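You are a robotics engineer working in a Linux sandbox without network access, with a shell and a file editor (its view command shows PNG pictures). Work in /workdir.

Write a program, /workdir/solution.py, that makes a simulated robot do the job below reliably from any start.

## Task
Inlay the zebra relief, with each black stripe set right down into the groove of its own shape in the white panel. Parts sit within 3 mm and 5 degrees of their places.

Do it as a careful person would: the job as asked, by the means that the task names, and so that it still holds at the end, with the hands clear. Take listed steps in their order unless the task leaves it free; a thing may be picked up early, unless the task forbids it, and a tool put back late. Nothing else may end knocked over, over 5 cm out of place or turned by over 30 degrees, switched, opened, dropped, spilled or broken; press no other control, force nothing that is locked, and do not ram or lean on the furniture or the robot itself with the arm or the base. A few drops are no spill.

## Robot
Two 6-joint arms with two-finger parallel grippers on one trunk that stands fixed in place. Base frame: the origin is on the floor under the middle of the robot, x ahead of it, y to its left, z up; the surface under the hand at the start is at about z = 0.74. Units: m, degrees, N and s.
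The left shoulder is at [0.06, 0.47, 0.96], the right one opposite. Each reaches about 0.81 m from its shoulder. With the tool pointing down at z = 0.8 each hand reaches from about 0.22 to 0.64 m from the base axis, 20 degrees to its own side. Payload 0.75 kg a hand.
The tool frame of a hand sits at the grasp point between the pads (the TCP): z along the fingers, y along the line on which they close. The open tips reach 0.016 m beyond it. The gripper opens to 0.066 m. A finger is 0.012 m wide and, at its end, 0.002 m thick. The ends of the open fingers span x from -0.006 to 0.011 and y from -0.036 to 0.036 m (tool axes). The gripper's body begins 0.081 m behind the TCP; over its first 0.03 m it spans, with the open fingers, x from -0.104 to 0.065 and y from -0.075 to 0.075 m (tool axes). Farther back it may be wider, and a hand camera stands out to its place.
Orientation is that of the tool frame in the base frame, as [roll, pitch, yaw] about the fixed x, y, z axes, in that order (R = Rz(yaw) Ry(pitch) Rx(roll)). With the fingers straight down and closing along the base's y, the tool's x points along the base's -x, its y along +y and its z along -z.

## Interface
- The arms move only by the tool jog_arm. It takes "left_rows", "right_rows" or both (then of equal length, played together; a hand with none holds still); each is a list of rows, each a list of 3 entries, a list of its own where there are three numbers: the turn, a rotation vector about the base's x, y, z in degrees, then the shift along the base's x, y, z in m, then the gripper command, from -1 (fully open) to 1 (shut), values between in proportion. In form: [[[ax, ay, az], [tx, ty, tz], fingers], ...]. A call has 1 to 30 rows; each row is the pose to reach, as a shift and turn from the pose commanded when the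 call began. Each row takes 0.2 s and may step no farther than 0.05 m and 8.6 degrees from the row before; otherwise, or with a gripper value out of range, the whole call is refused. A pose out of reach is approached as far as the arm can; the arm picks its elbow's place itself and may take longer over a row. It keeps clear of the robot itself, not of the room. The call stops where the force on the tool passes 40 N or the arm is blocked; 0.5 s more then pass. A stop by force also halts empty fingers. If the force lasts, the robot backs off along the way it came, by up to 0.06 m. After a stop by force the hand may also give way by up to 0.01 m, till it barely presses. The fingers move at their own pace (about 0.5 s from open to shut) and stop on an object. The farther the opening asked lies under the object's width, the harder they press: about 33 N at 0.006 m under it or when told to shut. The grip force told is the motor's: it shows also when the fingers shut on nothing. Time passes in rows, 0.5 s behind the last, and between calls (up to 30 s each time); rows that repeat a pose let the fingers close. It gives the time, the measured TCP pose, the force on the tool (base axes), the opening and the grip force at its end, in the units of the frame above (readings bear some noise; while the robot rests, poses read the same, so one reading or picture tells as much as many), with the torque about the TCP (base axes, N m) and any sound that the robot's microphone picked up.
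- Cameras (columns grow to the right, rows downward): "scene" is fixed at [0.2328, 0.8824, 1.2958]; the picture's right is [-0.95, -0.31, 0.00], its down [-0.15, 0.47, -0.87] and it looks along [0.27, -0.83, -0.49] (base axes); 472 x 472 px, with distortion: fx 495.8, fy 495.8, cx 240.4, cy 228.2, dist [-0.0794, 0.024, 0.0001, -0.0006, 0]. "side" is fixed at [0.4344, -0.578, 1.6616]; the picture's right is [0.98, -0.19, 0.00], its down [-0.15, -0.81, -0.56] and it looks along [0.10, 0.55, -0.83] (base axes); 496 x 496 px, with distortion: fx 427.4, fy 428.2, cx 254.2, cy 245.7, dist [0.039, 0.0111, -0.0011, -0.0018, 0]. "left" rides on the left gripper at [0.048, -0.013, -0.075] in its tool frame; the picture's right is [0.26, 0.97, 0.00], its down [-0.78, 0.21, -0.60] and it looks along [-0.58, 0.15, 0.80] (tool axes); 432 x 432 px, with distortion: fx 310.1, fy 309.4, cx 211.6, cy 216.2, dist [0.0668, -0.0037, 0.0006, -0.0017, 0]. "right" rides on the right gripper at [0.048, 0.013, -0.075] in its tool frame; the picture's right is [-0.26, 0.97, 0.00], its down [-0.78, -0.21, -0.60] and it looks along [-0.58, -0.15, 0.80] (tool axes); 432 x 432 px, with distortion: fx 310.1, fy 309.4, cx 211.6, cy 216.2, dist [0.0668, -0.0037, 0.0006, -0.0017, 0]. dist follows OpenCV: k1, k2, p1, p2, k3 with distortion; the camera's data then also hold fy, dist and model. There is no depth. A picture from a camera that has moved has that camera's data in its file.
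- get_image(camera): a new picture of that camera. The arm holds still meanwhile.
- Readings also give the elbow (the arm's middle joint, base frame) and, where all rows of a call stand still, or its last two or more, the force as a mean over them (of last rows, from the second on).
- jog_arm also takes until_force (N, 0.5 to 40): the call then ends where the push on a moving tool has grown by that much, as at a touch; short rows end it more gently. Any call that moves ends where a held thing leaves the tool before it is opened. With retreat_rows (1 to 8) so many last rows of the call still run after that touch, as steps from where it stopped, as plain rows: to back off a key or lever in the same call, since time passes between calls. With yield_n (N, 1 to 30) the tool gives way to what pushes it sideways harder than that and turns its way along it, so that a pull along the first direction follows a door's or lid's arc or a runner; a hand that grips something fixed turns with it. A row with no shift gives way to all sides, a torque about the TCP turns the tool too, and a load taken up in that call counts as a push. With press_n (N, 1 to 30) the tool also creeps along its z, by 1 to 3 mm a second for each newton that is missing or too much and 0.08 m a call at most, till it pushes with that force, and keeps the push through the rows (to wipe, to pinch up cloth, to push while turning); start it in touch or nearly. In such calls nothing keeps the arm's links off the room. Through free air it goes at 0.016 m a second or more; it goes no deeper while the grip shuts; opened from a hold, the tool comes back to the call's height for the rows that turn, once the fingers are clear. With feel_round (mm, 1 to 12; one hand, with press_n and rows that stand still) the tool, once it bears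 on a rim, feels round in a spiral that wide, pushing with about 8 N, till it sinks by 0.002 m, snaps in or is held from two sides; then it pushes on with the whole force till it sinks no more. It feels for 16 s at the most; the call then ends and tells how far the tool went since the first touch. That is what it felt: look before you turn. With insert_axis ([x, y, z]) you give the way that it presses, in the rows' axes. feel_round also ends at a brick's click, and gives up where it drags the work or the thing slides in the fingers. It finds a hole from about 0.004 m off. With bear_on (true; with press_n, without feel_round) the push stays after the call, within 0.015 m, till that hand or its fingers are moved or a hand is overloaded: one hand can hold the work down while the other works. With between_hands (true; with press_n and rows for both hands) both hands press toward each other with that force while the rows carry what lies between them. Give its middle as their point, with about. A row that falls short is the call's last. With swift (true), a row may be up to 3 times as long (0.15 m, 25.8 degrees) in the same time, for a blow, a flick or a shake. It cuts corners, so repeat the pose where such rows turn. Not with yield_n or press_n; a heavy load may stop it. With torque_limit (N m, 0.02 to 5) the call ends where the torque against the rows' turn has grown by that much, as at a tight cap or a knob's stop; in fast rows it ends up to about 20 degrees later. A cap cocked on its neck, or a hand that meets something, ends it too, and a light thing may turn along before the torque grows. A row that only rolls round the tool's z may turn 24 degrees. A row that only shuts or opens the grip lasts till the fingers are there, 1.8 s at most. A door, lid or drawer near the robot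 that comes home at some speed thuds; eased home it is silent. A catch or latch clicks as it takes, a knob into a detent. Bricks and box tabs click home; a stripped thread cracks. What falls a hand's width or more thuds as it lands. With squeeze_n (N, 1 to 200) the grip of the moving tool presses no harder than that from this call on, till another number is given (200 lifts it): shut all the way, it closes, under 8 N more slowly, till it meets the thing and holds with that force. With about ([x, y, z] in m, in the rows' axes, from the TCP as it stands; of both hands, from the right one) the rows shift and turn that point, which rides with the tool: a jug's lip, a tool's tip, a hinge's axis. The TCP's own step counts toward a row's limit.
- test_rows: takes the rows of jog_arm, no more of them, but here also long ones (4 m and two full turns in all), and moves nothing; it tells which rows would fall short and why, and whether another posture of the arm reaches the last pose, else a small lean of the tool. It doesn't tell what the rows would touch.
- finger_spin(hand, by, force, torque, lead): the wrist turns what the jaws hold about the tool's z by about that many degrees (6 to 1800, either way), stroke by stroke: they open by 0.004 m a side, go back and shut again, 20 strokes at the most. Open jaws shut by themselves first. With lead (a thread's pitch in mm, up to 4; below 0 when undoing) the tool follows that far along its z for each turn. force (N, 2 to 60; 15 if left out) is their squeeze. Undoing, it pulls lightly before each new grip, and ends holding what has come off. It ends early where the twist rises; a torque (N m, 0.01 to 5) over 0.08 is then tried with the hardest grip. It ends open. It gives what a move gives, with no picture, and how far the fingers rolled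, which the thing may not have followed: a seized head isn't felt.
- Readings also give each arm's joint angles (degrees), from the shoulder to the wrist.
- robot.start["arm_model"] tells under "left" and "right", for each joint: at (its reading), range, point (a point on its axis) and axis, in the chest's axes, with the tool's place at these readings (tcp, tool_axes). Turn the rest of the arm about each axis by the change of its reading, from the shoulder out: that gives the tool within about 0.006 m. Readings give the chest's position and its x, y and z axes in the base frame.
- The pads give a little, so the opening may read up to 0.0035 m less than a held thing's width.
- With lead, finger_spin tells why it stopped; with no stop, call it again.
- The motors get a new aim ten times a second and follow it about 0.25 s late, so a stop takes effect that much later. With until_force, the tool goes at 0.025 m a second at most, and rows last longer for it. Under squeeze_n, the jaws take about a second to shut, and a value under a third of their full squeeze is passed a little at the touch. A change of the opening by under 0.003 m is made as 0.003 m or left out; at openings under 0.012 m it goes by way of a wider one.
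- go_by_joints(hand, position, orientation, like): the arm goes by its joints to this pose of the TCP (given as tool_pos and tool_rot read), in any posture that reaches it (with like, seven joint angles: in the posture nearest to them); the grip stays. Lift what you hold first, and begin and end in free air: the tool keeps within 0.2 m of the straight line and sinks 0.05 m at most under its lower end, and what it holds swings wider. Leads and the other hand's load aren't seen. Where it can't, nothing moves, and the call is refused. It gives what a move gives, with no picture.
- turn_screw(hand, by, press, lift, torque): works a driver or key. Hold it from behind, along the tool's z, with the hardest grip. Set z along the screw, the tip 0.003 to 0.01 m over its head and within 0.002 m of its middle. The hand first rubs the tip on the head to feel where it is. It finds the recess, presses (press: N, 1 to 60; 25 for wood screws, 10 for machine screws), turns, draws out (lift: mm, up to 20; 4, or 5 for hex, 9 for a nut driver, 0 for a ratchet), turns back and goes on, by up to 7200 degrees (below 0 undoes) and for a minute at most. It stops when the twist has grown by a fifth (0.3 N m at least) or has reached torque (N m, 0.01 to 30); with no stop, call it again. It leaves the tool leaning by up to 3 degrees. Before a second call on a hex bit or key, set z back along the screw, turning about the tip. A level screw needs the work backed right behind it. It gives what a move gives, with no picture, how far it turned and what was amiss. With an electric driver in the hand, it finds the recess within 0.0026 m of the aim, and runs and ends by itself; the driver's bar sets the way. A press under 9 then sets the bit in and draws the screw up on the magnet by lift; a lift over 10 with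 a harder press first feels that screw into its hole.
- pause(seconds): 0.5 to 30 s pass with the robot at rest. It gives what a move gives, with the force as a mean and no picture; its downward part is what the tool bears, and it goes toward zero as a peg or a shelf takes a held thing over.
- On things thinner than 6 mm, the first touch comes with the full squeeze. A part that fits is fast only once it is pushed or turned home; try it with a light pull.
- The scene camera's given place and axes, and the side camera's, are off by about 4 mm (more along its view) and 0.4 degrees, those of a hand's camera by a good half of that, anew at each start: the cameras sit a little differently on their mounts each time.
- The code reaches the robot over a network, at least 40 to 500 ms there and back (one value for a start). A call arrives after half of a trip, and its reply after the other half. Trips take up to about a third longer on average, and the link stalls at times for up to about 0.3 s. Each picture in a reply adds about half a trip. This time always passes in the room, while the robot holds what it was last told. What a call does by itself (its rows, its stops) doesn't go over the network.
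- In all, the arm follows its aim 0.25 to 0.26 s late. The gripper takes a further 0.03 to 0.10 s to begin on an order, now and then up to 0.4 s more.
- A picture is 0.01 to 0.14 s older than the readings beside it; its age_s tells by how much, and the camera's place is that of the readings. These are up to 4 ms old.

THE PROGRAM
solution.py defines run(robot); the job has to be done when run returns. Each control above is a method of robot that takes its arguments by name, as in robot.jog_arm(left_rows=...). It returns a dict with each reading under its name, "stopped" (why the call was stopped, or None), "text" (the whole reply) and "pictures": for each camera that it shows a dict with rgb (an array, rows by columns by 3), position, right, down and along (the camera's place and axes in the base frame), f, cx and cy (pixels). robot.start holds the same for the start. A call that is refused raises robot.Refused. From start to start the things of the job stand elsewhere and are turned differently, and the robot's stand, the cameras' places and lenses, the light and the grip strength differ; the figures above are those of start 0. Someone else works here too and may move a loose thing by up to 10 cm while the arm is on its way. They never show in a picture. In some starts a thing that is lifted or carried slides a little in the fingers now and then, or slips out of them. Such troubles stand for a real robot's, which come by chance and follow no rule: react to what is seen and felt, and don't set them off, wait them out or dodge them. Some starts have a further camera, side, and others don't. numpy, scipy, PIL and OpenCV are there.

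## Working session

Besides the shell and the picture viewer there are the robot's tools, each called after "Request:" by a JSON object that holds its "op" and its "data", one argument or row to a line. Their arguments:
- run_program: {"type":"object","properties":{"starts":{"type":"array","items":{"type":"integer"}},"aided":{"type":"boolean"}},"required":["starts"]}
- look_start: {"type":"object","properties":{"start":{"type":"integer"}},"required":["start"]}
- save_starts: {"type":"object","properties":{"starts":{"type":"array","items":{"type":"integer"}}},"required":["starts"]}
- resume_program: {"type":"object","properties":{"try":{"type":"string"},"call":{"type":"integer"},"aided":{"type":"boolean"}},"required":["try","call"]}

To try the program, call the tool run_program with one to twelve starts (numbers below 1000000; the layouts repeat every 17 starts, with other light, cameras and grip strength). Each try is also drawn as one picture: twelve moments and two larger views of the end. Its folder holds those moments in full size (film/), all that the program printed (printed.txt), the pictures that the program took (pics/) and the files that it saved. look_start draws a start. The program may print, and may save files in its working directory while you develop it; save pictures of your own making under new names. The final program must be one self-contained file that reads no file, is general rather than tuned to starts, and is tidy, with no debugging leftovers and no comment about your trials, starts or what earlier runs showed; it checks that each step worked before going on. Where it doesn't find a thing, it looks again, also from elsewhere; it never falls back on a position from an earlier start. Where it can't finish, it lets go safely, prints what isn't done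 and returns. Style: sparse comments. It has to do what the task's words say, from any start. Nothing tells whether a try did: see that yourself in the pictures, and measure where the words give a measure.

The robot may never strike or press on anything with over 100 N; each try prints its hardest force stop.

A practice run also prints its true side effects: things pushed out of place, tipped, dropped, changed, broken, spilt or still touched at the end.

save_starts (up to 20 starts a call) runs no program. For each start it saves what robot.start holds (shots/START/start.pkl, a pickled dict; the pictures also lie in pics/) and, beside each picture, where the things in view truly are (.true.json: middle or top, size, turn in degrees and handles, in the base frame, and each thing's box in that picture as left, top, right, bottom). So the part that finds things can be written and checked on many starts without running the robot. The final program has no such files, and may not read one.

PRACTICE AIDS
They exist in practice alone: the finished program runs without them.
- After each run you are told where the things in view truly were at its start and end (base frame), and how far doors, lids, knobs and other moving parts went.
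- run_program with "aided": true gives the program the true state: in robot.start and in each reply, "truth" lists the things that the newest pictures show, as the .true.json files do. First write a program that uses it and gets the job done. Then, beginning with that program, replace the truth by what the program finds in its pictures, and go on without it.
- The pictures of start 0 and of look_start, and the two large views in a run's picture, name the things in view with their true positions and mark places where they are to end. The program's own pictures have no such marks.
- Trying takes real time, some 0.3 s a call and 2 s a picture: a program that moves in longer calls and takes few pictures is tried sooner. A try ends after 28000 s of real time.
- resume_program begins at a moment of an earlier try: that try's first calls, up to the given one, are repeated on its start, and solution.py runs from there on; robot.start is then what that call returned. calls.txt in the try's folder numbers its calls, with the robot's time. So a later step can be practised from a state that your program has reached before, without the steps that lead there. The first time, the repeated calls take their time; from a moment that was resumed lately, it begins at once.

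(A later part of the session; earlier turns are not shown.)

```bash
cd /workdir; ls runs/003_start7 runs/003_start7/*/ | head -100; cut -c1-250 runs/003_start7/printed.txt | head -90; head -20 runs/003_start7/calls.txt | cut -c1-200
```

```text
runs/003_start7:
calls.txt
film
film.png
log.pkl
pics
printed.txt
solution.py

runs/003_start7/film/:
00_0s.png
01_11s.png
02_16s.png
03_28s.png
04_37s.png
05_48s.png
06_52s.png
07_64s.png
08_72s.png
09_86s.png
10_92s.png
11_98s.png

runs/003_start7/pics/:
000_left.json
000_left.png
000_right.json
000_right.png
000_scene.json
000_scene.png
000_side.json
000_side.png
003_left.json
003_left.png
006_left.json
006_left.png
008_left.json
008_left.png
010_left.json
010_left.png
013_left.json
013_left.png
015_left.json
015_left.png
017_left.json
017_left.png
020_left.json
020_left.png
022_left.json
022_left.png
024_left.json
024_left.png
027_left.json
027_left.png
032_left.json
032_left.png
034_left.json
034_left.png
036_left.json
036_left.png
039_left.json
039_left.png
041_left.json
041_left.png
043_left.json
043_left.png
044_scene.json
044_scene.png
045_side.json
045_side.png
049_left.json
049_left.png
051_left.json
051_left.png
053_left.json
053_left.png
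056_left.json
056_left.png
058_left.json
058_left.png
060_left.json
060_left.png
061_scene.json
061_scene.png
062_side.json
062_side.png
067_left.json
067_left.png
069_left.json
069_left.png
071_left.json
071_left.png
074_left.json
074_left.png
076_left.json
076_left.png
078_left.json
078_left.png
081_left.json
081_left.png
right cmd [ 0.3  -0.35  1.  ] err [-0.7  3.9  3.4] [ 0.   0.4 -0. ] F [10.3, 7.0, 4.2] w 0.0659 None [] 2.4
time_s: 2.4
left_tool_pos: [0.3789, 0.1779, 0.9904]
left_tool_rot: [179.7, -0.4, 180.0]
left_wrist_force: [-4.0, 3.3, -3.3]
left_wrist_torque: [-0.18, -0.3, -0.06]
left_gripper_width: 0.0659
left_gripper_force: 0.1
left_joint angles: [42.5, 15.4, 0.0, 82.9, 0.1, 82.2, 42.4]
left_elbow: [0.1609, 0.3772, 1.233]
right_tool_pos: [0.2993, -0.3461, 1.0034]
right_tool_rot: [180.0, -0.4, 180.0]
right_wrist_force: [10.3, 7.0, 4.2]
right_wrist_torque: [-0.29, 0.31, 0.01]
right_gripper_width: 0.0659
right_gripper_force: 0.1
right_joint angles: [27.2, -15.5, 0.0, 117.4, 0.3, 78.5, 27.1]
right_elbow: [0.0401, -0.4801, 1.265]
right joints allow a turn about the tool's z of: [140.0, -200.0]
chest position: [0.0, -0.0002, 0.96]
chest axes: [[1.0, 0.0, 0.0], [0.0, 1.0, 0.0], [0.0, 0.0, 1.0]]
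dict_keys(['stopped', 'text', 'time_s', 'left_tool_pos', 'left_tool_rot', 'left_wrist_force', 'left_wrist_torque', 'left_gripper_width', 'left_gripper_force', 'left_joint angles', 'left_elbow', 'right_tool_pos', 'right_tool_rot', 'right_wrist_force',
left cmd [0.4   0.055 1.   ] err [-0.9 10.5  0.5] [ 0.1  -1.8   0.18] F [-6.9, 6.2, -2.0] w 0.0659 None [] 4.1
taken
dict_keys(['stopped', 'text', 'taken', 'truth', 'pictures'])
left cmd [0.46 0.03 0.98] err [-60.9  35.4  20.6] [  0.02 -11.8    0.2 ] F [-4.4, 6.5, -0.4] w 0.0659 None [] 5.1
left cmd [0.4  0.14 0.87] err [-65.8  38.1  15.2] [  0.61 -10.3    0.1 ] F [9.3, -11.7, -2.4] w 0.0659 None [] 7.4
left cmd [0.4  0.04 0.87] err [-64.2  42.2  21.4] [ -0.4  -11.5    0.06] F [-10.2, 13.1, -1.1] w 0.0659 None [] 9.1
left cmd [ 0.4  -0.06  0.87] err [-64.4  40.2  21.1] [ -0.3  -11.5    0.05] F [-13.6, 22.3, -2.7] w 0.0659 None [] 10.7
left cmd [0.47 0.14 0.87] err [-67.1  36.8   8.8] [  0.7  -10.    -0.02] F [14.5, -12.5, -1.5] w 0.0659 None [] 12.9
left cmd [0.47 0.04 0.87] err [-64.1  38.2  21.4] [ -0.3  -11.5    0.05] F [-12.9, 16.0, -2.4] w 0.0659 None [] 14.6
left cmd [ 0.47 -0.06  0.87] err [-62.4  59.9  20.1] [ -0.09 -11.6    0.12] F [-8.7, 10.8, 0.7] w 0.0659 None [] 16.1
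left cmd [0.54 0.14 0.87] err [-68.1  54.5   3.8] [ 0.5  -9.6   0.01] F [17.7, -12.8, -1.9] w 0.0659 None [] 18.5
left cmd [0.54 0.04 0.87] err [-64.7  59.8  19.4] [ -0.3  -11.4    0.05] F [-20.1, 17.6, -3.0] w 0.0659 None [] 20.1
left cmd [ 0.54 -0.06  0.87] err [-64.  121.5  19.2] [ -0.19 -11.4    0.13] F [-5.9, 5.6, 0.7] w 0.0659 None [] 21.5
left cmd [0.45 0.05 0.95] err [-61.3 121.8  12.6] [  0.87 -10.5   -0.22] F [12.2, -11.4, 1.7] w 0.0659 None [] 23.6
left cmd [0.5  0.05 0.95] err [-63.5 121.   24.6] [ -0.23 -11.7   -0.32] F [-12.6, 10.1, -5.2] w 0.0659 None [] 24.9
left cmd [0.48 0.14 0.85] err [-61.5 119.4  25.9] [-12.     1.11  -0.21] F [-3.6, 0.7, 1.5] w 0.0659 None [] 28.1
left cmd [0.48 0.04 0.85] err [-62.6 122.4  22.3] [-11.6    1.57   0.04] F [-12.3, 10.3, -0.2] w 0.0659 None [] 29.7
left cmd [ 0.48 -0.04  0.85] err [-63.3 124.3  21.1] [-11.5    1.57   0.04] F [-12.3, 12.1, -0.8] w 0.0659 None [] 31.1
left cmd [0.56 0.14 0.85] err [-66.4 120.3   8.7] [-11.01   3.05   0.1 ] F [13.8, -6.8, -5.6] w 0.0659 None [] 33.2
left cmd [0.56 0.04 0.85] err [-65.7 121.7  21.9] [-11.6    1.57   0.04] F [-16.4, 10.3, -1.0] w 0.0659 None [] 34.9
left cmd [ 0.56 -0.04  0.85] err [-63.1 120.7  20.4] [-11.5    1.67   0.03] F [-20.3, 16.2, -2.8] w 0.0659 None [] 36.3
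left cmd [0.5  0.05 0.95] err [-63.2 120.6  10.8] [  0.49 -10.3   -0.05] F [9.2, -6.7, -2.6] w 0.0659 None [] 40.2
left cmd [0.48 0.14 0.85] err [-62.8 119.9  26.9] [12.6  -0.81 -0.19] F [2.0, -3.1, 5.5] w 0.0659 None [] 43.4
left cmd [0.48 0.04 0.85] err [-65.1 120.4  23.2] [12.6  -0.42 -0.24] F [-11.8, 13.0, -0.2] w 0.0659 None [] 45.0
left cmd [ 0.48 -0.04  0.85] err [-62.1 124.   21.7] [12.7  -0.42 -0.24] F [-15.3, 18.9, -2.1] w 0.0659 None [] 46.4
left cmd [0.56 0.14 0.85] err [-68.6 120.9   6.7] [13.31  1.53 -0.31] F [17.8, -11.1, -2.4] w 0.0659 None [] 48.5
left cmd [0.56 0.04 0.85] err [-65.9 121.7  20.7] [12.6  -0.33 -0.33] F [-19.1, 15.5, -1.1] w 0.0659 None [] 50.1
left cmd [ 0.56 -0.04  0.85] err [-64.2 146.2  18.9] [12.7  -0.23 -0.32] F [-3.1, 2.5, 1.9] w 0.0659 None [] 51.4
left cmd [0.5  0.05 0.9 ] err [-65.5 144.9  10.3] [  0.68 -10.3   -0.14] F [8.8, -8.2, -2.5] w 0.0659 None [] 55.3
left cmd [0.5  0.05 0.81] err [-66.  144.8  26.6] [ -0.6  -11.5   -0.06] F [3.2, -1.9, 5.1] w 0.0659 None [] 56.7
left cmd [0.5  0.05 0.81] err [-66.2 145.   26.1] [ -0.5  -11.5   -0.05] F [0.7, -1.9, 6.1] w 0.0659 None [] 58.4
left cmd [0.5  0.05 0.81] err [-66.7 145.5  24.7] [ -0.4  -11.4   -0.04] F [-0.8, 2.5, 4.0] w 0.05 None [] 60.6
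left cmd [0.5  0.05 0.81] err [-67.  145.6  23.1] [ -0.5  -11.5   -0.05] F [2.8, -3.8, 4.8] w 0.033 None [] 62.4
left cmd [0.5  0.05 0.81] err [-67.3 146.   22.9] [ -0.41 -11.4   -0.14] F [-7.9, 7.1, 1.4] w 0.0231 None [] 64.4
left cmd [0.5  0.05 0.81] err [-66.8 146.3  23. ] [ -0.2  -11.6   -0.02] F [0.3, -0.2, 3.1] w 0.016 None [] 66.5
left cmd [0.5  0.05 0.81] err [-67.4 145.7  22.9] [ -0.39 -11.4    0.06] F [-7.6, 6.5, 1.6] w 0.013 None [] 68.3
left cmd [0.5  0.05 0.81] err [-66.6 146.1  22.8] [ -0.18 -11.6    0.18] F [1.6, -0.4, 3.5] w 0.0101 None [] 70.2
left cmd [0.5  0.05 0.81] err [-67.8 145.1  22.7] [ -0.33 -11.3   -0.33] F [-5.4, 5.3, 0.2] w 0.0 None [] 72.2
left cmd [0.45 0.3  0.95] err [-67.3 144.1  19.1] [ -0.79 -10.3    0.03] F [4.0, -0.8, -6.6] w 0.0659 None [] 75.2
left cmd [0.35 0.4  0.95] err [-64.5 145.8  24.9] [ -1.19 -11.2   -0.02] F [12.0, 3.7, 0.2] w 0.0659 None [] 76.8
right cmd [0.45 0.   0.9 ] err [ -8.2 -22.2   8.1] [ 0.5 -0.1 -0.1] F [-7.7, -10.7, -1.0] w 0.0659 None [] 79.7
right cmd [0.5  0.05 0.81] err [-58.1 -71.5  98. ] [ 0.6 -0.1 -0.1] F [-1.0, -3.2, 2.9] w 0.0659 None [] 80.7
right cmd [0.5  0.05 0.81] err [-58.2 -71.4  97.7] [ 0.5 -0.1 -0.1] F [-1.4, -3.0, 2.3] w 0.0659 None [] 82.4
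right cmd [0.5  0.05 0.81] err [-58.1 -71.5  96.8] [ 0.5 -0.1  0. ] F [-4.9, -6.6, 0.6] w 0.05 None [] 84.4
right cmd [0.5  0.05 0.81] err [-58.1 -71.3  96.3] [ 0.5 -0.1  0. ] F [2.3, 2.5, 4.1] w 0.033 None [] 86.4
right cmd [0.5  0.05 0.81] err [-58.4 -71.5  94.8] [ 0.4 -0.   0. ] F [3.2, 3.6, 4.1] w 0.0231 None [] 88.4
right cmd [0.5  0.05 0.81] err [-58.5 -71.5  94.5] [ 0.4 -0.   0. ] F [-4.4, -5.0, 0.4] w 0.017 None [] 90.3
right cmd [0.5  0.05 0.81] err [-58.5 -71.4  94.5] [ 0.4 -0.   0. ] F [-4.8, -5.7, 0.7] w 0.013 None [] 92.1
right cmd [0.5  0.05 0.81] err [-58.5 -71.3  94.5] [ 0.4 -0.   0. ] F [-4.1, -5.2, 0.6] w 0.0101 None [] 94.0
right cmd [0.5  0.05 0.81] err [-58.6 -71.2  94.5] [ 0.4 -0.   0. ] F [-4.9, -5.5, 0.9] w 0.0 None [] 96.0
right cmd [0.45 0.   0.95] err [-52.7 -62.1  79.3] [-0.7  0.7  0.1] F [18.8, 21.8, 6.8] w 0.0659 None [] 97.8
1 2.4 s jog_arm
2 4.1 s jog_arm
3 4.2 s get_image
4 5.1 s jog_arm
5 5.3 s get_image
6 7.4 s jog_arm
7 7.6 s get_image
8 9.1 s jog_arm
9 9.2 s get_image
10 10.7 s jog_arm
11 10.8 s get_image
12 12.9 s jog_arm
13 13.1 s get_image
14 14.6 s jog_arm
15 14.7 s get_image
16 16.1 s jog_arm
17 16.3 s get_image
18 18.5 s jog_arm
19 18.6 s get_image
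20 20.1 s jog_arm
```

View /workdir/runs/003_start7/film.png

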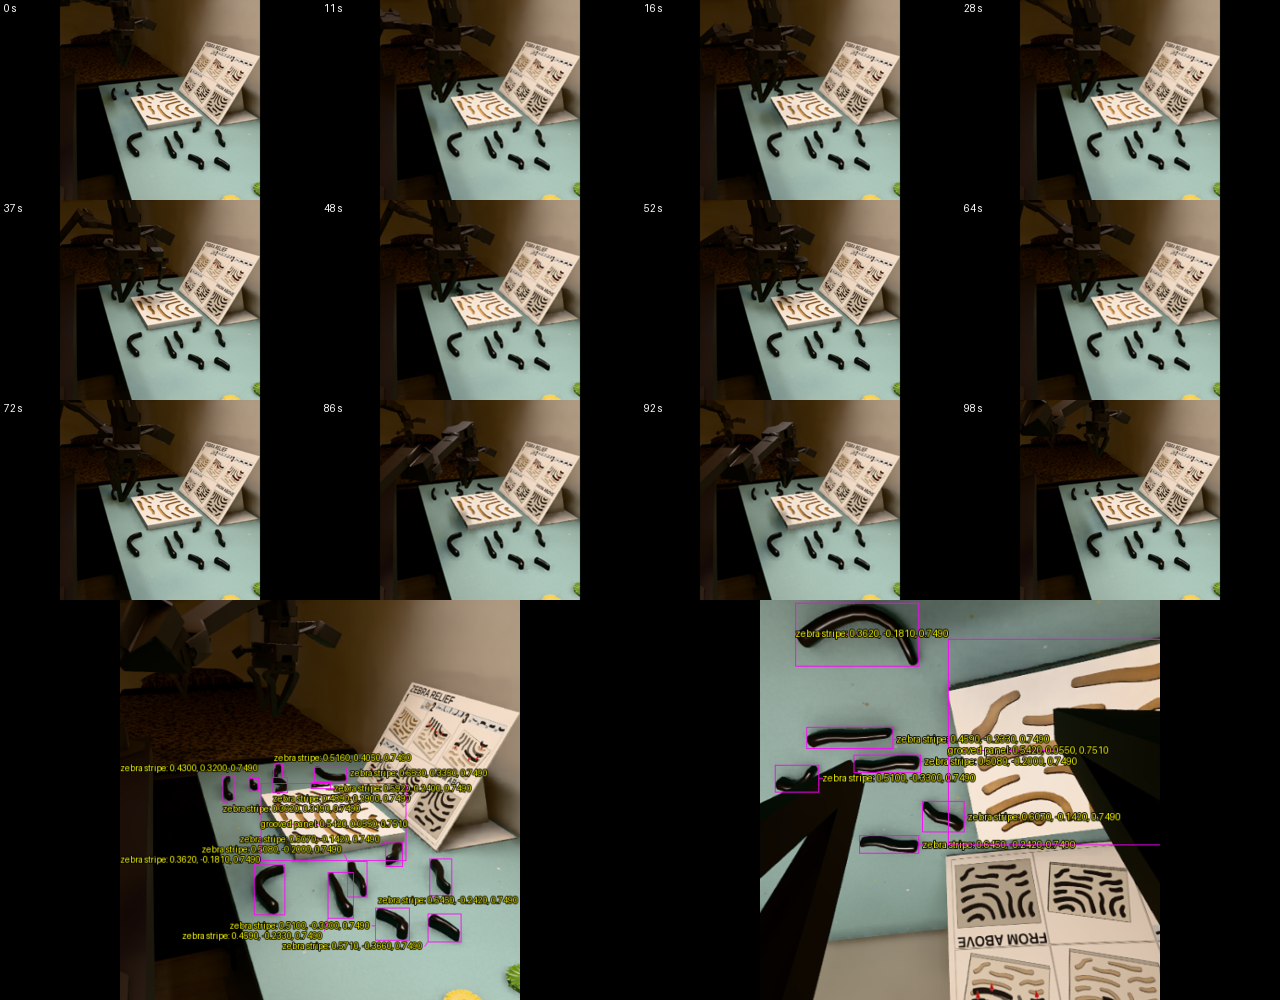

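```bash
cd /workdir; cat > dev/mont.py <<'EOF'
import cv2,numpy as np
def mont(ims,path,cols=5,size=400,labels=None):
    out=[]
    for i,im in enumerate(ims):
        im=cv2.resize(im,(size,int(size*im.shape[0]/im.shape[1])),interpolation=cv2.INTER_AREA if size<im.shape[1] else cv2.INTER_CUBIC).copy()
        if im.ndim==2: im=cv2.cvtColor(im,cv2.COLOR_GRAY2BGR)
        cv2.putText(im,str(labels[i] if labels is not None else i),(5,18),0,0.55,(0,255,255),2)
        out.append(im)
    while len(out)%cols: out.append(np.zeros_like(out[0]))
    cv2.imwrite(path,np.vstack([np.hstack(out[i:i+cols]) for i in range(0,len(out),cols)]))
EOF
python3 -c "
import sys; sys.path.insert(0,'dev')
from mont import *; import pickle
log=pickle.load(open('runs/003_start7/log.pkl','rb'))
print(len(log))
idx=[2,5,6,8,9,12,15,16,17,18,20,23,25,26,27,31,33,34,37,44]
mont([log[i][2]['pictures'][log[i][1]]['rgb'][:,:,::-1] for i in idx],'view/t.png',labels=idx,size=360)
print(log[3][3]['text']); print(log[1][3]['text']); print(log[1][2]['truth'][:2])
"; sed -n 1,30p runs/003_start7/printed.txt | grep dict_keys
```

```text
46
time_s: 9.1
left_tool_pos: [0.3358, 0.0822, 0.8914]
left_tool_rot: [-179.6, -3.5, -180.0]
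left_wrist_force: [-10.2, 13.1, -1.1]
left_wrist_torque: [-0.35, -0.24, 0.04]
left_gripper_width: 0.0659
left_gripper_force: 0.1
left_joint angles: [53.3, 29.5, 0.0, 80.2, 3.2, 72.1, 52.3]
left_elbow: [0.179, 0.31, 1.1921]
right_tool_pos: [0.2987, -0.3464, 1.0029]
right_tool_rot: [179.9, -0.5, 179.9]
right_wrist_force: [7.3, 3.7, 2.9]
right_wrist_torque: [-0.19, 0.23, 0.01]
right_gripper_width: 0.0659
right_gripper_force: 0.1
right_joint angles: [27.1, -15.6, 0.0, 117.6, 0.3, 78.4, 27.1]
right_elbow: [0.0393, -0.4811, 1.265]
left joints allow a turn about the tool's z of: [220.0, -120.0]
chest position: [0.0, -0.0002, 0.96]
chest axes: [[1.0, 0.0, 0.0], [0.0, 1.0, 0.0], [0.0, 0.0, 1.0]]
time_s: 5.1
left_tool_pos: [0.3991, 0.0654, 1.0006]
left_tool_rot: [-180.0, -13.2, -179.8]
left_wrist_force: [-4.4, 6.5, -0.4]
left_wrist_torque: [-0.23, -0.36, 0.08]
left_gripper_width: 0.0659
left_gripper_force: 0.1
left_joint angles: [46.4, 54.5, 0.0, 14.1, 11.1, 120.1, 51.4]
left_elbow: [0.252, 0.268, 1.0861]
left hand out of reach, approached as far as the arm can: row 1 (row 1: the arm is stretched; short by 0.035 m and 5.0 degrees)
right_tool_pos: [0.299, -0.3464, 1.0031]
right_tool_rot: [179.9, -0.5, 179.9]
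right_wrist_force: [8.4, 6.2, 3.5]
right_wrist_torque: [-0.26, 0.28, -0.01]
right_gripper_width: 0.0659
right_gripper_force: 0.1
right_joint angles: [27.1, -15.5, 0.0, 117.5, 0.3, 78.5, 27.1]
right_elbow: [0.0401, -0.4801, 1.265]
left joints allow a turn about the tool's z of: [220.0, -120.0]
chest position: [0.0, -0.0002, 0.96]
chest axes: [[1.0, 0.0, 0.0], [0.0, 1.0, 0.0], [0.0, 0.0, 1.0]]
[{'name': 'zebra stripe', 'centre': [0.592, 0.24, 0.749], 'size': [0.019, 0.05, 0.018], 'yaw': 80.0, 'tilt': 0, 'foot_top_z': [0.74, 0.758]}, {'name': 'zebra stripe', 'centre': [0.489, 0.29, 0.749], 'size': [0.053, 0.091, 0.018], 'yaw': 14.0, 'tilt': 0, 'foot_top_z': [0.74, 0.758]}]
dict_keys(['stopped', 'text', 'time_s', 'left_tool_pos', 'left_tool_rot', 'left_wrist_force', 'left_wrist_torque', 'left_gripper_width', 'left_gripper_force', 'left_joint angles', 'left_elbow', 'right_tool_pos', 'right_tool_rot', 'right_wrist_force', 'right_wrist_torque', 'right_gripper_width', 'right_gripper_force', 'right_joint angles', 'right_elbow', "right joints allow a turn about the tool's z of", 'chest position', 'chest axes', 'truth', 'pictures'])
dict_keys(['stopped', 'text', 'taken', 'truth', 'pictures'])
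```

View /workdir/view/t.png

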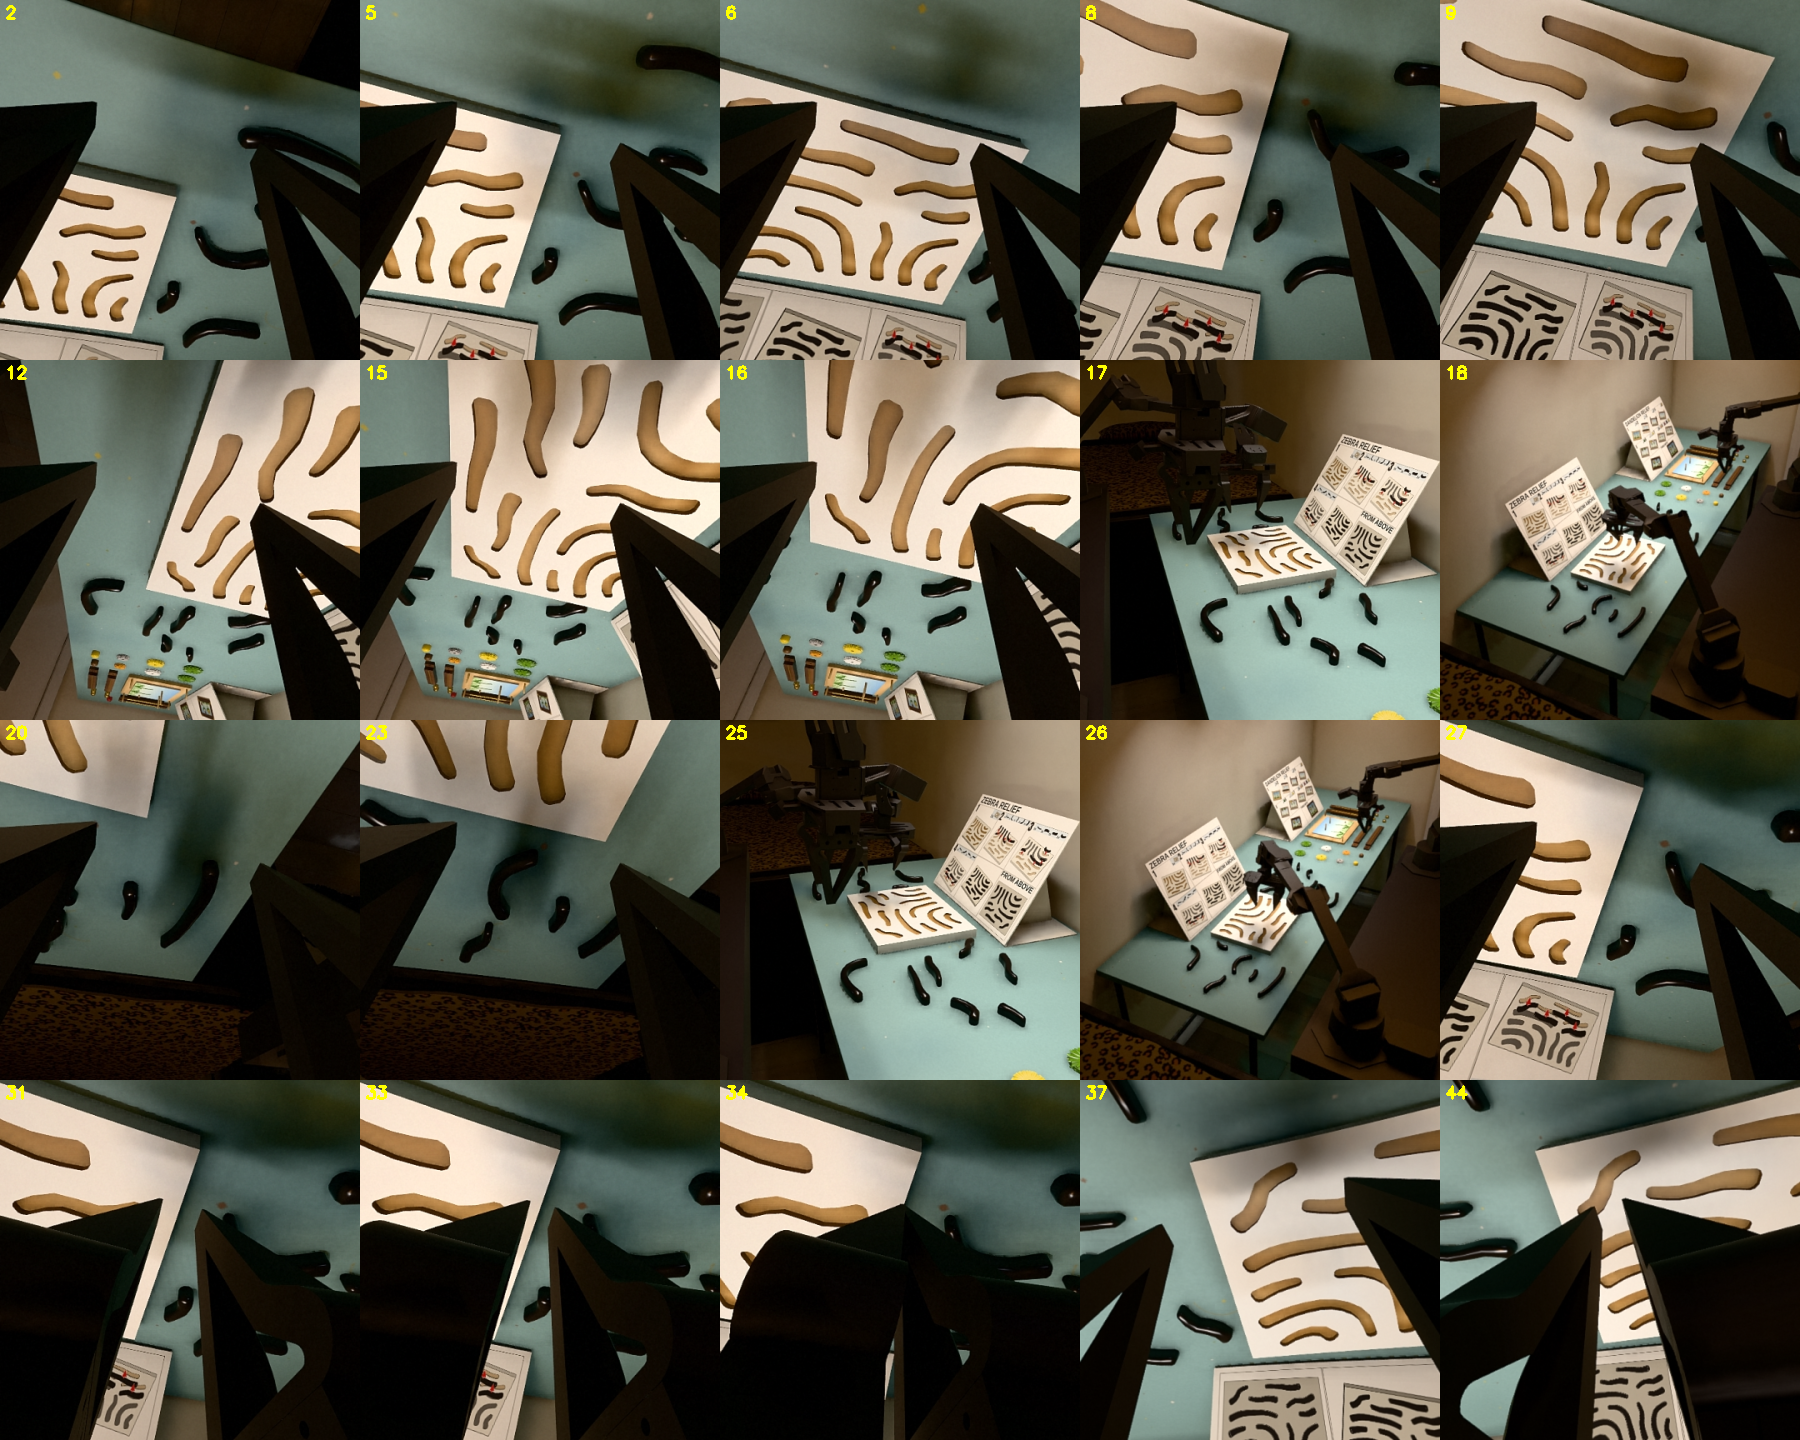

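```bash
cd /workdir; python3 -c "
import sys; sys.path.insert(0,'dev')
from mont import *; import pickle
log=pickle.load(open('runs/003_start7/log.pkl','rb'))
idx=[15,37]
mont([log[i][2]['pictures'][log[i][1]]['rgb'][:,:,::-1] for i in idx],'view/t.png',labels=idx,size=864,cols=2)
"
```

```text
(no output)
```

View /workdir/view/t.png

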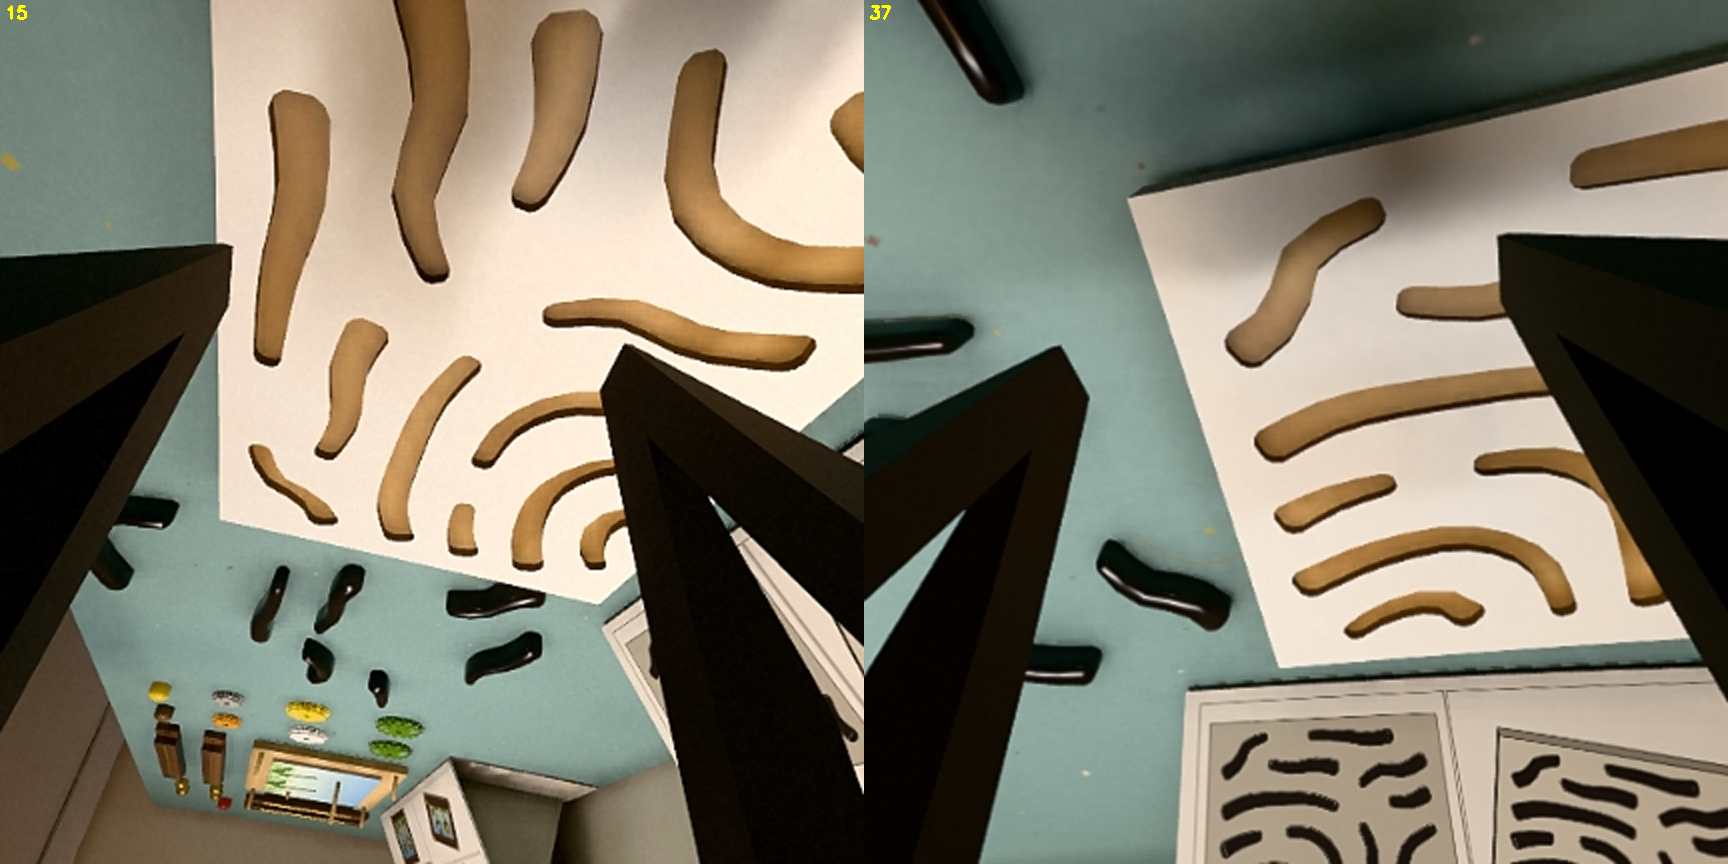

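```bash
cd /workdir; cat > dev/kin.py <<'EOF'
import numpy as np, pickle
from scipy.spatial.transform import Rotation as Rot
UP,FORE,HAND,OFF=0.3059,0.300,0.1997,np.radians(11.31)
def Rz(a): c,s=np.cos(a),np.sin(a); return np.array([[c,-s,0],[s,c,0],[0,0,1]])
def Ry(a): c,s=np.cos(a),np.sin(a); return np.array([[c,0,s],[0,1,0],[-s,0,c]])
def Rx(a): c,s=np.cos(a),np.sin(a); return np.array([[1,0,0],[0,c,-s],[0,s,c]])
SG={'left':-1,'right':1}
def shoulder(side): return np.array([0.06,-0.47*SG[side],0.96])
def fk(side,q):
    s=SG[side]; A=Rz(s*q[0])
    W=shoulder(side)+A@(UP*np.array([np.sin(q[1]+OFF),0,np.cos(q[1]+OFF)])+FORE*np.array([np.sin(q[1]+q[2]),0,np.cos(q[1]+q[2])]))
    R=A@Ry(q[1]+q[2])@Rz(s*q[3])@Ry(q[4])@Rz(s*q[5])
    return W+HAND*R[:,2],R
def ik(side,p,R):
    s=SG[side]; w=p-HAND*R[:,2]-shoulder(side); d=np.linalg.norm(w)
    if d>=UP+FORE: return None
    az=np.arctan2(w[1],w[0]); el=np.arctan2(np.hypot(w[0],w[1]),w[2])
    a=np.arccos((UP**2+d*d-FORE**2)/(2*UP*d)); b=np.arccos((FORE**2+d*d-UP**2)/(2*FORE*d))
    q1=el-a-OFF; f=el+b
    M=(Rz(az)@Ry(f)).T@R
    return np.array([s*az,q1,f-q1,s*np.arctan2(M[1,2],M[0,2]),np.arccos(M[2,2]),s*np.arctan2(M[2,1],-M[2,0])])
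def tool(yaw,lean=0): return Rz(np.radians(yaw))@Ry(np.radians(180-lean))
def rpy(v): return Rot.from_euler('xyz',v,degrees=True).as_matrix()
def rv(R): return Rot.from_matrix(R).as_rotvec(degrees=True)
def qread(r,side): return np.radians(np.delete(r[side+'_joint angles'],2))
class Arm:
    def __init__(s, robot, side, log):
        s.r=robot; s.side=side; s.last=robot.start; s.log=log
        s.p,s.R=s.meas(); s.g=-1; s.q=ik(side,s.p,s.R)
    def meas(s): return np.array(s.last[s.side+'_tool_pos']), rpy(s.last[s.side+'_tool_rot'])
    def play(s,qs,**kw):
        for i in range(0,len(qs),30):
            rows=[]
            for q in qs[i:i+30]:
                p,R=fk(s.side,q); rows.append([list(rv(R@s.R.T)),list(p-s.p),s.g])
            s.last=s.r.jog_arm(**{s.side+'_rows':rows},**kw)
            s.p,s.R,s.q=p,R,q
        mp,mR=s.meas()
        print(s.side[0],s.p.round(3),np.degrees(s.q).round(0),'e',((mp-s.p)*1000).round(1),'dq',np.degrees(ik(s.side,mp,mR)-s.q).round(2),s.last[s.side+'_wrist_force'],s.last['stopped'],'SHORT' if 'short' in s.last['text'] else '')
    def goq(s,q,g=None,tail=None,**kw):
        if g is not None: s.g=g
        n=1
        while True:
            qs=[s.q+(q-s.q)*k/n for k in range(n+1)]; P=[fk(s.side,x) for x in qs]
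            if all(np.linalg.norm(a[0]-b[0])<0.04 and np.linalg.norm(rv(a[1]@b[1].T))<8 for a,b in zip(P,P[1:])): break
            n+=1
        s.play(qs[1:]+([q] if tail is None else [q+t for t in tail]),**kw)
    def go(s,p,R,g=None,**kw):
        q=ik(s.side,np.array(p,float),R)
        if q is None or abs(q[5])>3 or q[4]>2.15 or q[2]<0.4: print('skip',p,q if q is None else np.degrees(q)); return False
        s.goq(q,g,**kw); return True
    def snap(s,tag,cam=None):
        r=s.r.get_image(camera=cam or s.side)
        s.log.append(dict(tag=tag,cam=cam or s.side,pic=r['pictures'][cam or s.side],read=s.last,q=s.q.copy(),side=s.side)); return r
EOF
cat dev/kin.py > solution.py; cat >> solution.py <<'EOF'
def run(robot):
    log=[]
    L=Arm(robot,'left',log); R=Arm(robot,'right',log)
    R.go([0.30,-0.35,1.0],tool(0))
    for A,sg in ((L,1),(R,-1)):
        A.go([0.42,0.055+sg*0.15,0.93],tool(-sg*40,10)); A.snap('far')
        A.go([0.42,0.055+sg*0.15,0.93],tool(sg*110,-25)); A.snap('far')
        for x,y,z in ((0.45,0.08,0.90),(0.52,0.08,0.90),(0.45,0.0,0.88),(0.53,0.03,0.86),(0.43,0.1,0.83),(0.5,0.1,0.83),(0.57,0.1,0.83),(0.55,0.02,0.83),(0.49,0.02,0.83),(0.43,0.02,0.83)):
            if A.go([x,0.055+sg*(y+(0.03 if sg<0 else 0)),z],tool(sg*122,-32)): A.snap('top')
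        A.go([0.42,0.055+sg*0.2,0.90],tool(sg*90,-20)); A.snap('far')
        if sg==1:
            A.go([0.55,0.12,0.81],tool(-10,20)); A.snap('fr')
            q0=A.q.copy()
            for d in (0.5,1,1.5,2,1.5,1,0.5,0,-0.5,-1,-1.5,-2,-1.5,-1,-0.5,0):
                A.goq(q0+np.radians(d)*np.array([1,0.5,-1,1,1,1])); A.snap('hyst')
            for s_ in (1,-1,1,-1):
                u=s_*np.radians(np.array([1,0.5,-1,1,1,1]))
                A.goq(q0+3*u)
                A.goq(q0,tail=[u*a for a in (-1.6,1.3,-1.0,0.8,-0.6,0.4,-0.2,0)]); A.snap('dith')
            for k in range(3):
                A.last=robot.pause(seconds=2); A.play([A.q]); A.snap('wait')
        A.go([0.42,0.055+sg*0.25,0.90],tool(0,0)); A.snap('far')
        pts=[(0.36,0.32),(0.46,0.30),(0.56,0.27)] if sg==1 else [(0.34,-0.18),(0.45,-0.2),(0.55,-0.15)]
        for x,y in pts:
            for yaw in (0,-sg*80):
                if A.go([x,y,0.81],tool(yaw,0)): A.snap('str')
        A.go([0.32,sg*0.38,1.0],tool(0))
    pickle.dump(log,open('log.pkl','wb'))
EOF
python3 -c "
import sys; sys.path.insert(0,'dev')
from kin import *
log=pickle.load(open('runs/003_start7/log.pkl','rb'))
for l in log[::9]:
    r=l[3]
    for side in SG:
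        p,R=fk(side,qread(r,side)); print(((p-r[side+'_tool_pos'])*1000).round(1), rv(R@rpy(r[side+'_tool_rot']).T).round(2), np.degrees(ik(side,p,R)-qread(r,side)).round(3))
"
```

```text
[ 0.1  0.1 -0.5] [-0.05  0.11 -0.02] [-0. -0.  0. -0. -0. -0.]
[0.4 0.5 0.3] [-0.02 -0.01  0.14] [-0. -0.  0. -0.  0. -0.]
[-0.  -0.2 -0.6] [ 0.02  0.06 -0.07] [-0. -0.  0. -0. -0. -0.]
[0.4 0.4 0.3] [ 0.06 -0.04  0.02] [ 0.  0. -0.  0.  0.  0.]
[ 0.3 -0.1 -0.6] [ 0.07  0.01 -0.06] [ 0. -0.  0.  0.  0.  0.]
[0.5 0.3 0.1] [0.   0.07 0.02] [-0. -0. -0. -0.  0.  0.]
[-0.2 -0.4 -0.5] [-0.01  0.11 -0.03] [ 0.  0. -0. -0.  0.  0.]
[0.3 0.2 0.3] [-0.01  0.09  0.02] [ 0. -0. -0.  0.  0.  0.]
[ 0.1 -0.3 -0.8] [-0.02  0.04 -0.08] [ 0.  0. -0. -0.  0. -0.]
[0.8 0.3 0.5] [ 0.09 -0.09 -0.08] [-0.  0.  0. -0. -0.  0.]
[0.3 0.5 0.2] [ 0.03  0.01 -0.11] [-0.  0.  0.  0. -0. -0.]
[-0.4  0.5 -0.1] [0.02 0.03 0.06] [ 0.  0.  0. -0. -0.  0.]
```

Request:
{"op": "run_program", "data": {
  "starts": [7]
}}

```text
start 7: the program ran to its end; ended at 151 s after 138 calls; force stops 0; side effects: none; picture: runs/004_start7/film.png
truly, at the start (base frame, m): zebra stripe middle [0.592, 0.24, 0.749], turned 80.0 degrees; zebra stripe middle [0.489, 0.29, 0.749], turned 14.0 degrees; zebra stripe middle [0.645, -0.242, 0.749], turned -24.0 degrees; zebra stripe middle [0.653, 0.335, 0.749], turned -10.0 degrees; zebra stripe middle [0.362, -0.181, 0.749], turned -95.0 degrees; zebra stripe middle [0.51, -0.33, 0.749], turned 98.0 degrees; zebra stripe middle [0.571, -0.366, 0.749], turned 92.0 degrees; zebra stripe middle [0.43, 0.32, 0.749], turned 81.0 degrees; zebra stripe middle [0.362, 0.319, 0.749], turned -98.0 degrees; zebra stripe middle [0.516, 0.405, 0.749], turned -124.0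 degrees; zebra stripe middle [0.508, -0.2, 0.749], turned -94.0 degrees; zebra stripe middle [0.607, -0.142, 0.749], turned 6.0 degrees; zebra stripe middle [0.459, -0.233, 0.749], turned 88.0 degrees; grooved panel middle [0.542, 0.055, 0.751], turned -90.0 degrees
truly, at the end (base frame, m): zebra stripe middle [0.592, 0.24, 0.749], turned 80.0 degrees; zebra stripe middle [0.489, 0.29, 0.749], turned 14.0 degrees; zebra stripe middle [0.645, -0.242, 0.749], turned -24.0 degrees; zebra stripe middle [0.653, 0.335, 0.749], turned -10.0 degrees; zebra stripe middle [0.362, -0.181, 0.749], turned -95.0 degrees; zebra stripe middle [0.51, -0.33, 0.749], turned 98.0 degrees; zebra stripe middle [0.571, -0.366, 0.749], turned 92.0 degrees; zebra stripe middle [0.43, 0.32, 0.749], turned 81.0 degrees; zebra stripe middle [0.362, 0.319, 0.749], turned -98.0 degrees; zebra stripe middle [0.516, 0.405, 0.749], turned -124.0 degrees; zebra stripe middle [0.508, -0.2, 0.749], turned -94.0 degrees; zebra stripe middle [0.607, -0.142, 0.749], turned 6.0 degrees; zebra stripe middle [0.459, -0.233, 0.749], turned 88.0 degrees; flower heart middle [0.362, -0.505, 0.747], turned -90.0 degrees; small petal ring middle [0.432, -0.5, 0.744], turned -90.0 degrees; flower heart middle [0.362, -0.585, 0.747], turned -90.0 degrees
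0.9  ] [ 39.  38.  69.  15.  43. 153.] e [-1.9 -2.8 -1.5] dq [ 0.45  0.04 -0.42 -2.84  1.45  2.66] [-16.5, -12.3, -0.5] None 
r [0.45  0.025 0.88 ] [ 51.  41.  68.   6.  39. 169.] e [-0.3 -5.5 -3.6] dq [ 0.08  0.39 -0.82 -2.11  2.53  1.85] [-11.2, -14.4, 1.5] None 
r [ 0.53  -0.005  0.86 ] [ 42.  50.  55.  12.  45. 158.] e [-0.2 -0.1 -0.7] dq [ 0.47  1.02 -2.49 -2.68  2.83  2.61] [-20.1, -16.6, -0.6] None 
r [ 0.43  -0.075  0.83 ] [ 44.  31.  98.  21.  21. 149.] e [ -2.1  -3.3 -12.7] dq [ 0.41  1.63 -1.43 -5.7   2.48  6.12] [12.6, 11.4, -5.5] None 
r [ 0.5   -0.075  0.83 ] [ 38.  39.  83.  21.  30. 145.] e [-4.9 -2.   0.1] dq [ 0.67 -0.48  0.18 -3.95  1.2   4.11] [-13.9, -9.7, 1.5] None 
r [ 0.57  -0.075  0.83 ] [ 34.  50.  62.  19.  41. 144.] e [-7.1 -3.1  2.5] dq [ 0.56 -1.28  1.32 -2.6   0.97  2.85] [-17.9, -11.5, 0.6] None 
r [0.55  0.005 0.83 ] [ 42.  59.  44.  12.  47. 158.] e [-3.3 -4.2  0.7] dq [ 0.31 -0.48  0.16 -2.13  1.77  1.98] [-22.0, -20.8, 0.6] None 
r [0.49  0.005 0.83 ] [ 46.  47.  66.  11.  36. 161.] e [ -6.1  -6.  -20.8] dq [ 0.43  1.93 -0.89 -2.79  2.6   2.84] [17.4, 16.8, -6.2] None 
r [0.43  0.005 0.83 ] [ 51.  40.  81.   8.  28. 167.] e [ -4.3  -4.6 -17.8] dq [ 0.48  1.95 -1.26 -3.25  2.75  3.55] [13.9, 15.8, -6.1] None 
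r [ 0.42  -0.145  0.9  ] [ 35.  22.  92.  20.  55. 115.] e [-1.6 -1.3 -9.4] dq [ 0.64  1.12 -0.37 -2.14  0.42  2.31] [12.2, 10.4, -3.9] None 
r [ 0.42  -0.195  0.9  ] [37. 23. 88. -0. 68. 37.] e [-4.3 -3.4 -5.7] dq [-0.25 -0.03  1.23  0.57 -0.35 -0.07] [-2.5, -3.2, -6.0] None 
r [ 0.34 -0.18  0.81] [ 46.  24. 107.  -0.  49.  46.] e [-1.1 -2.4  2.6] dq [-0.3  -0.5   0.24  0.47  0.61 -0.42] [8.1, 7.4, -1.3] None 
r [ 0.34 -0.18  0.81] [ 46.  24. 107.   0.  49. -34.] e [-4.6 -4.4  2. ] dq [-0.56 -0.51  0.42  1.54  1.39 -1.26] [-6.8, -7.1, -1.6] None 
r [ 0.45 -0.2   0.81] [35. 35. 87. -0. 57. 35.] e [-4.1 -0.9  4.9] dq [-0.   -1.45  1.6   0.56 -0.71 -0.61] [-13.5, -9.0, 1.4] None 
r [ 0.45 -0.2   0.81] [ 35.  35.  87.   0.  57. -45.] e [-3.5 -2.2  4.9] dq [-0.51 -0.44 -0.27  1.46  2.   -1.26] [-9.5, -5.3, 2.1] None 
r [ 0.55 -0.15  0.81] [33. 60. 40. -0. 80. 33.] e [-4.4 -1.2  2.5] dq [-0.01 -2.1   3.66  0.43 -1.83 -0.39] [-25.1, -15.3, 0.3] None 
r [ 0.55 -0.15  0.81] [ 33.  60.  40.   0.  80. -47.] e [-2.5 -1.3  2. ] dq [-0.42  0.69 -1.73  1.3   2.43 -0.39] [-25.3, -17.1, 0.8] None 
r [ 0.32 -0.38  1.  ] [ 19. -15. 117.  -0.  77.  19.] e [ 1.2 -0.2  6.9] dq [-0.78  0.28 -1.61  0.93  1.87 -1.25] [11.3, 4.3, 3.8] None
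```

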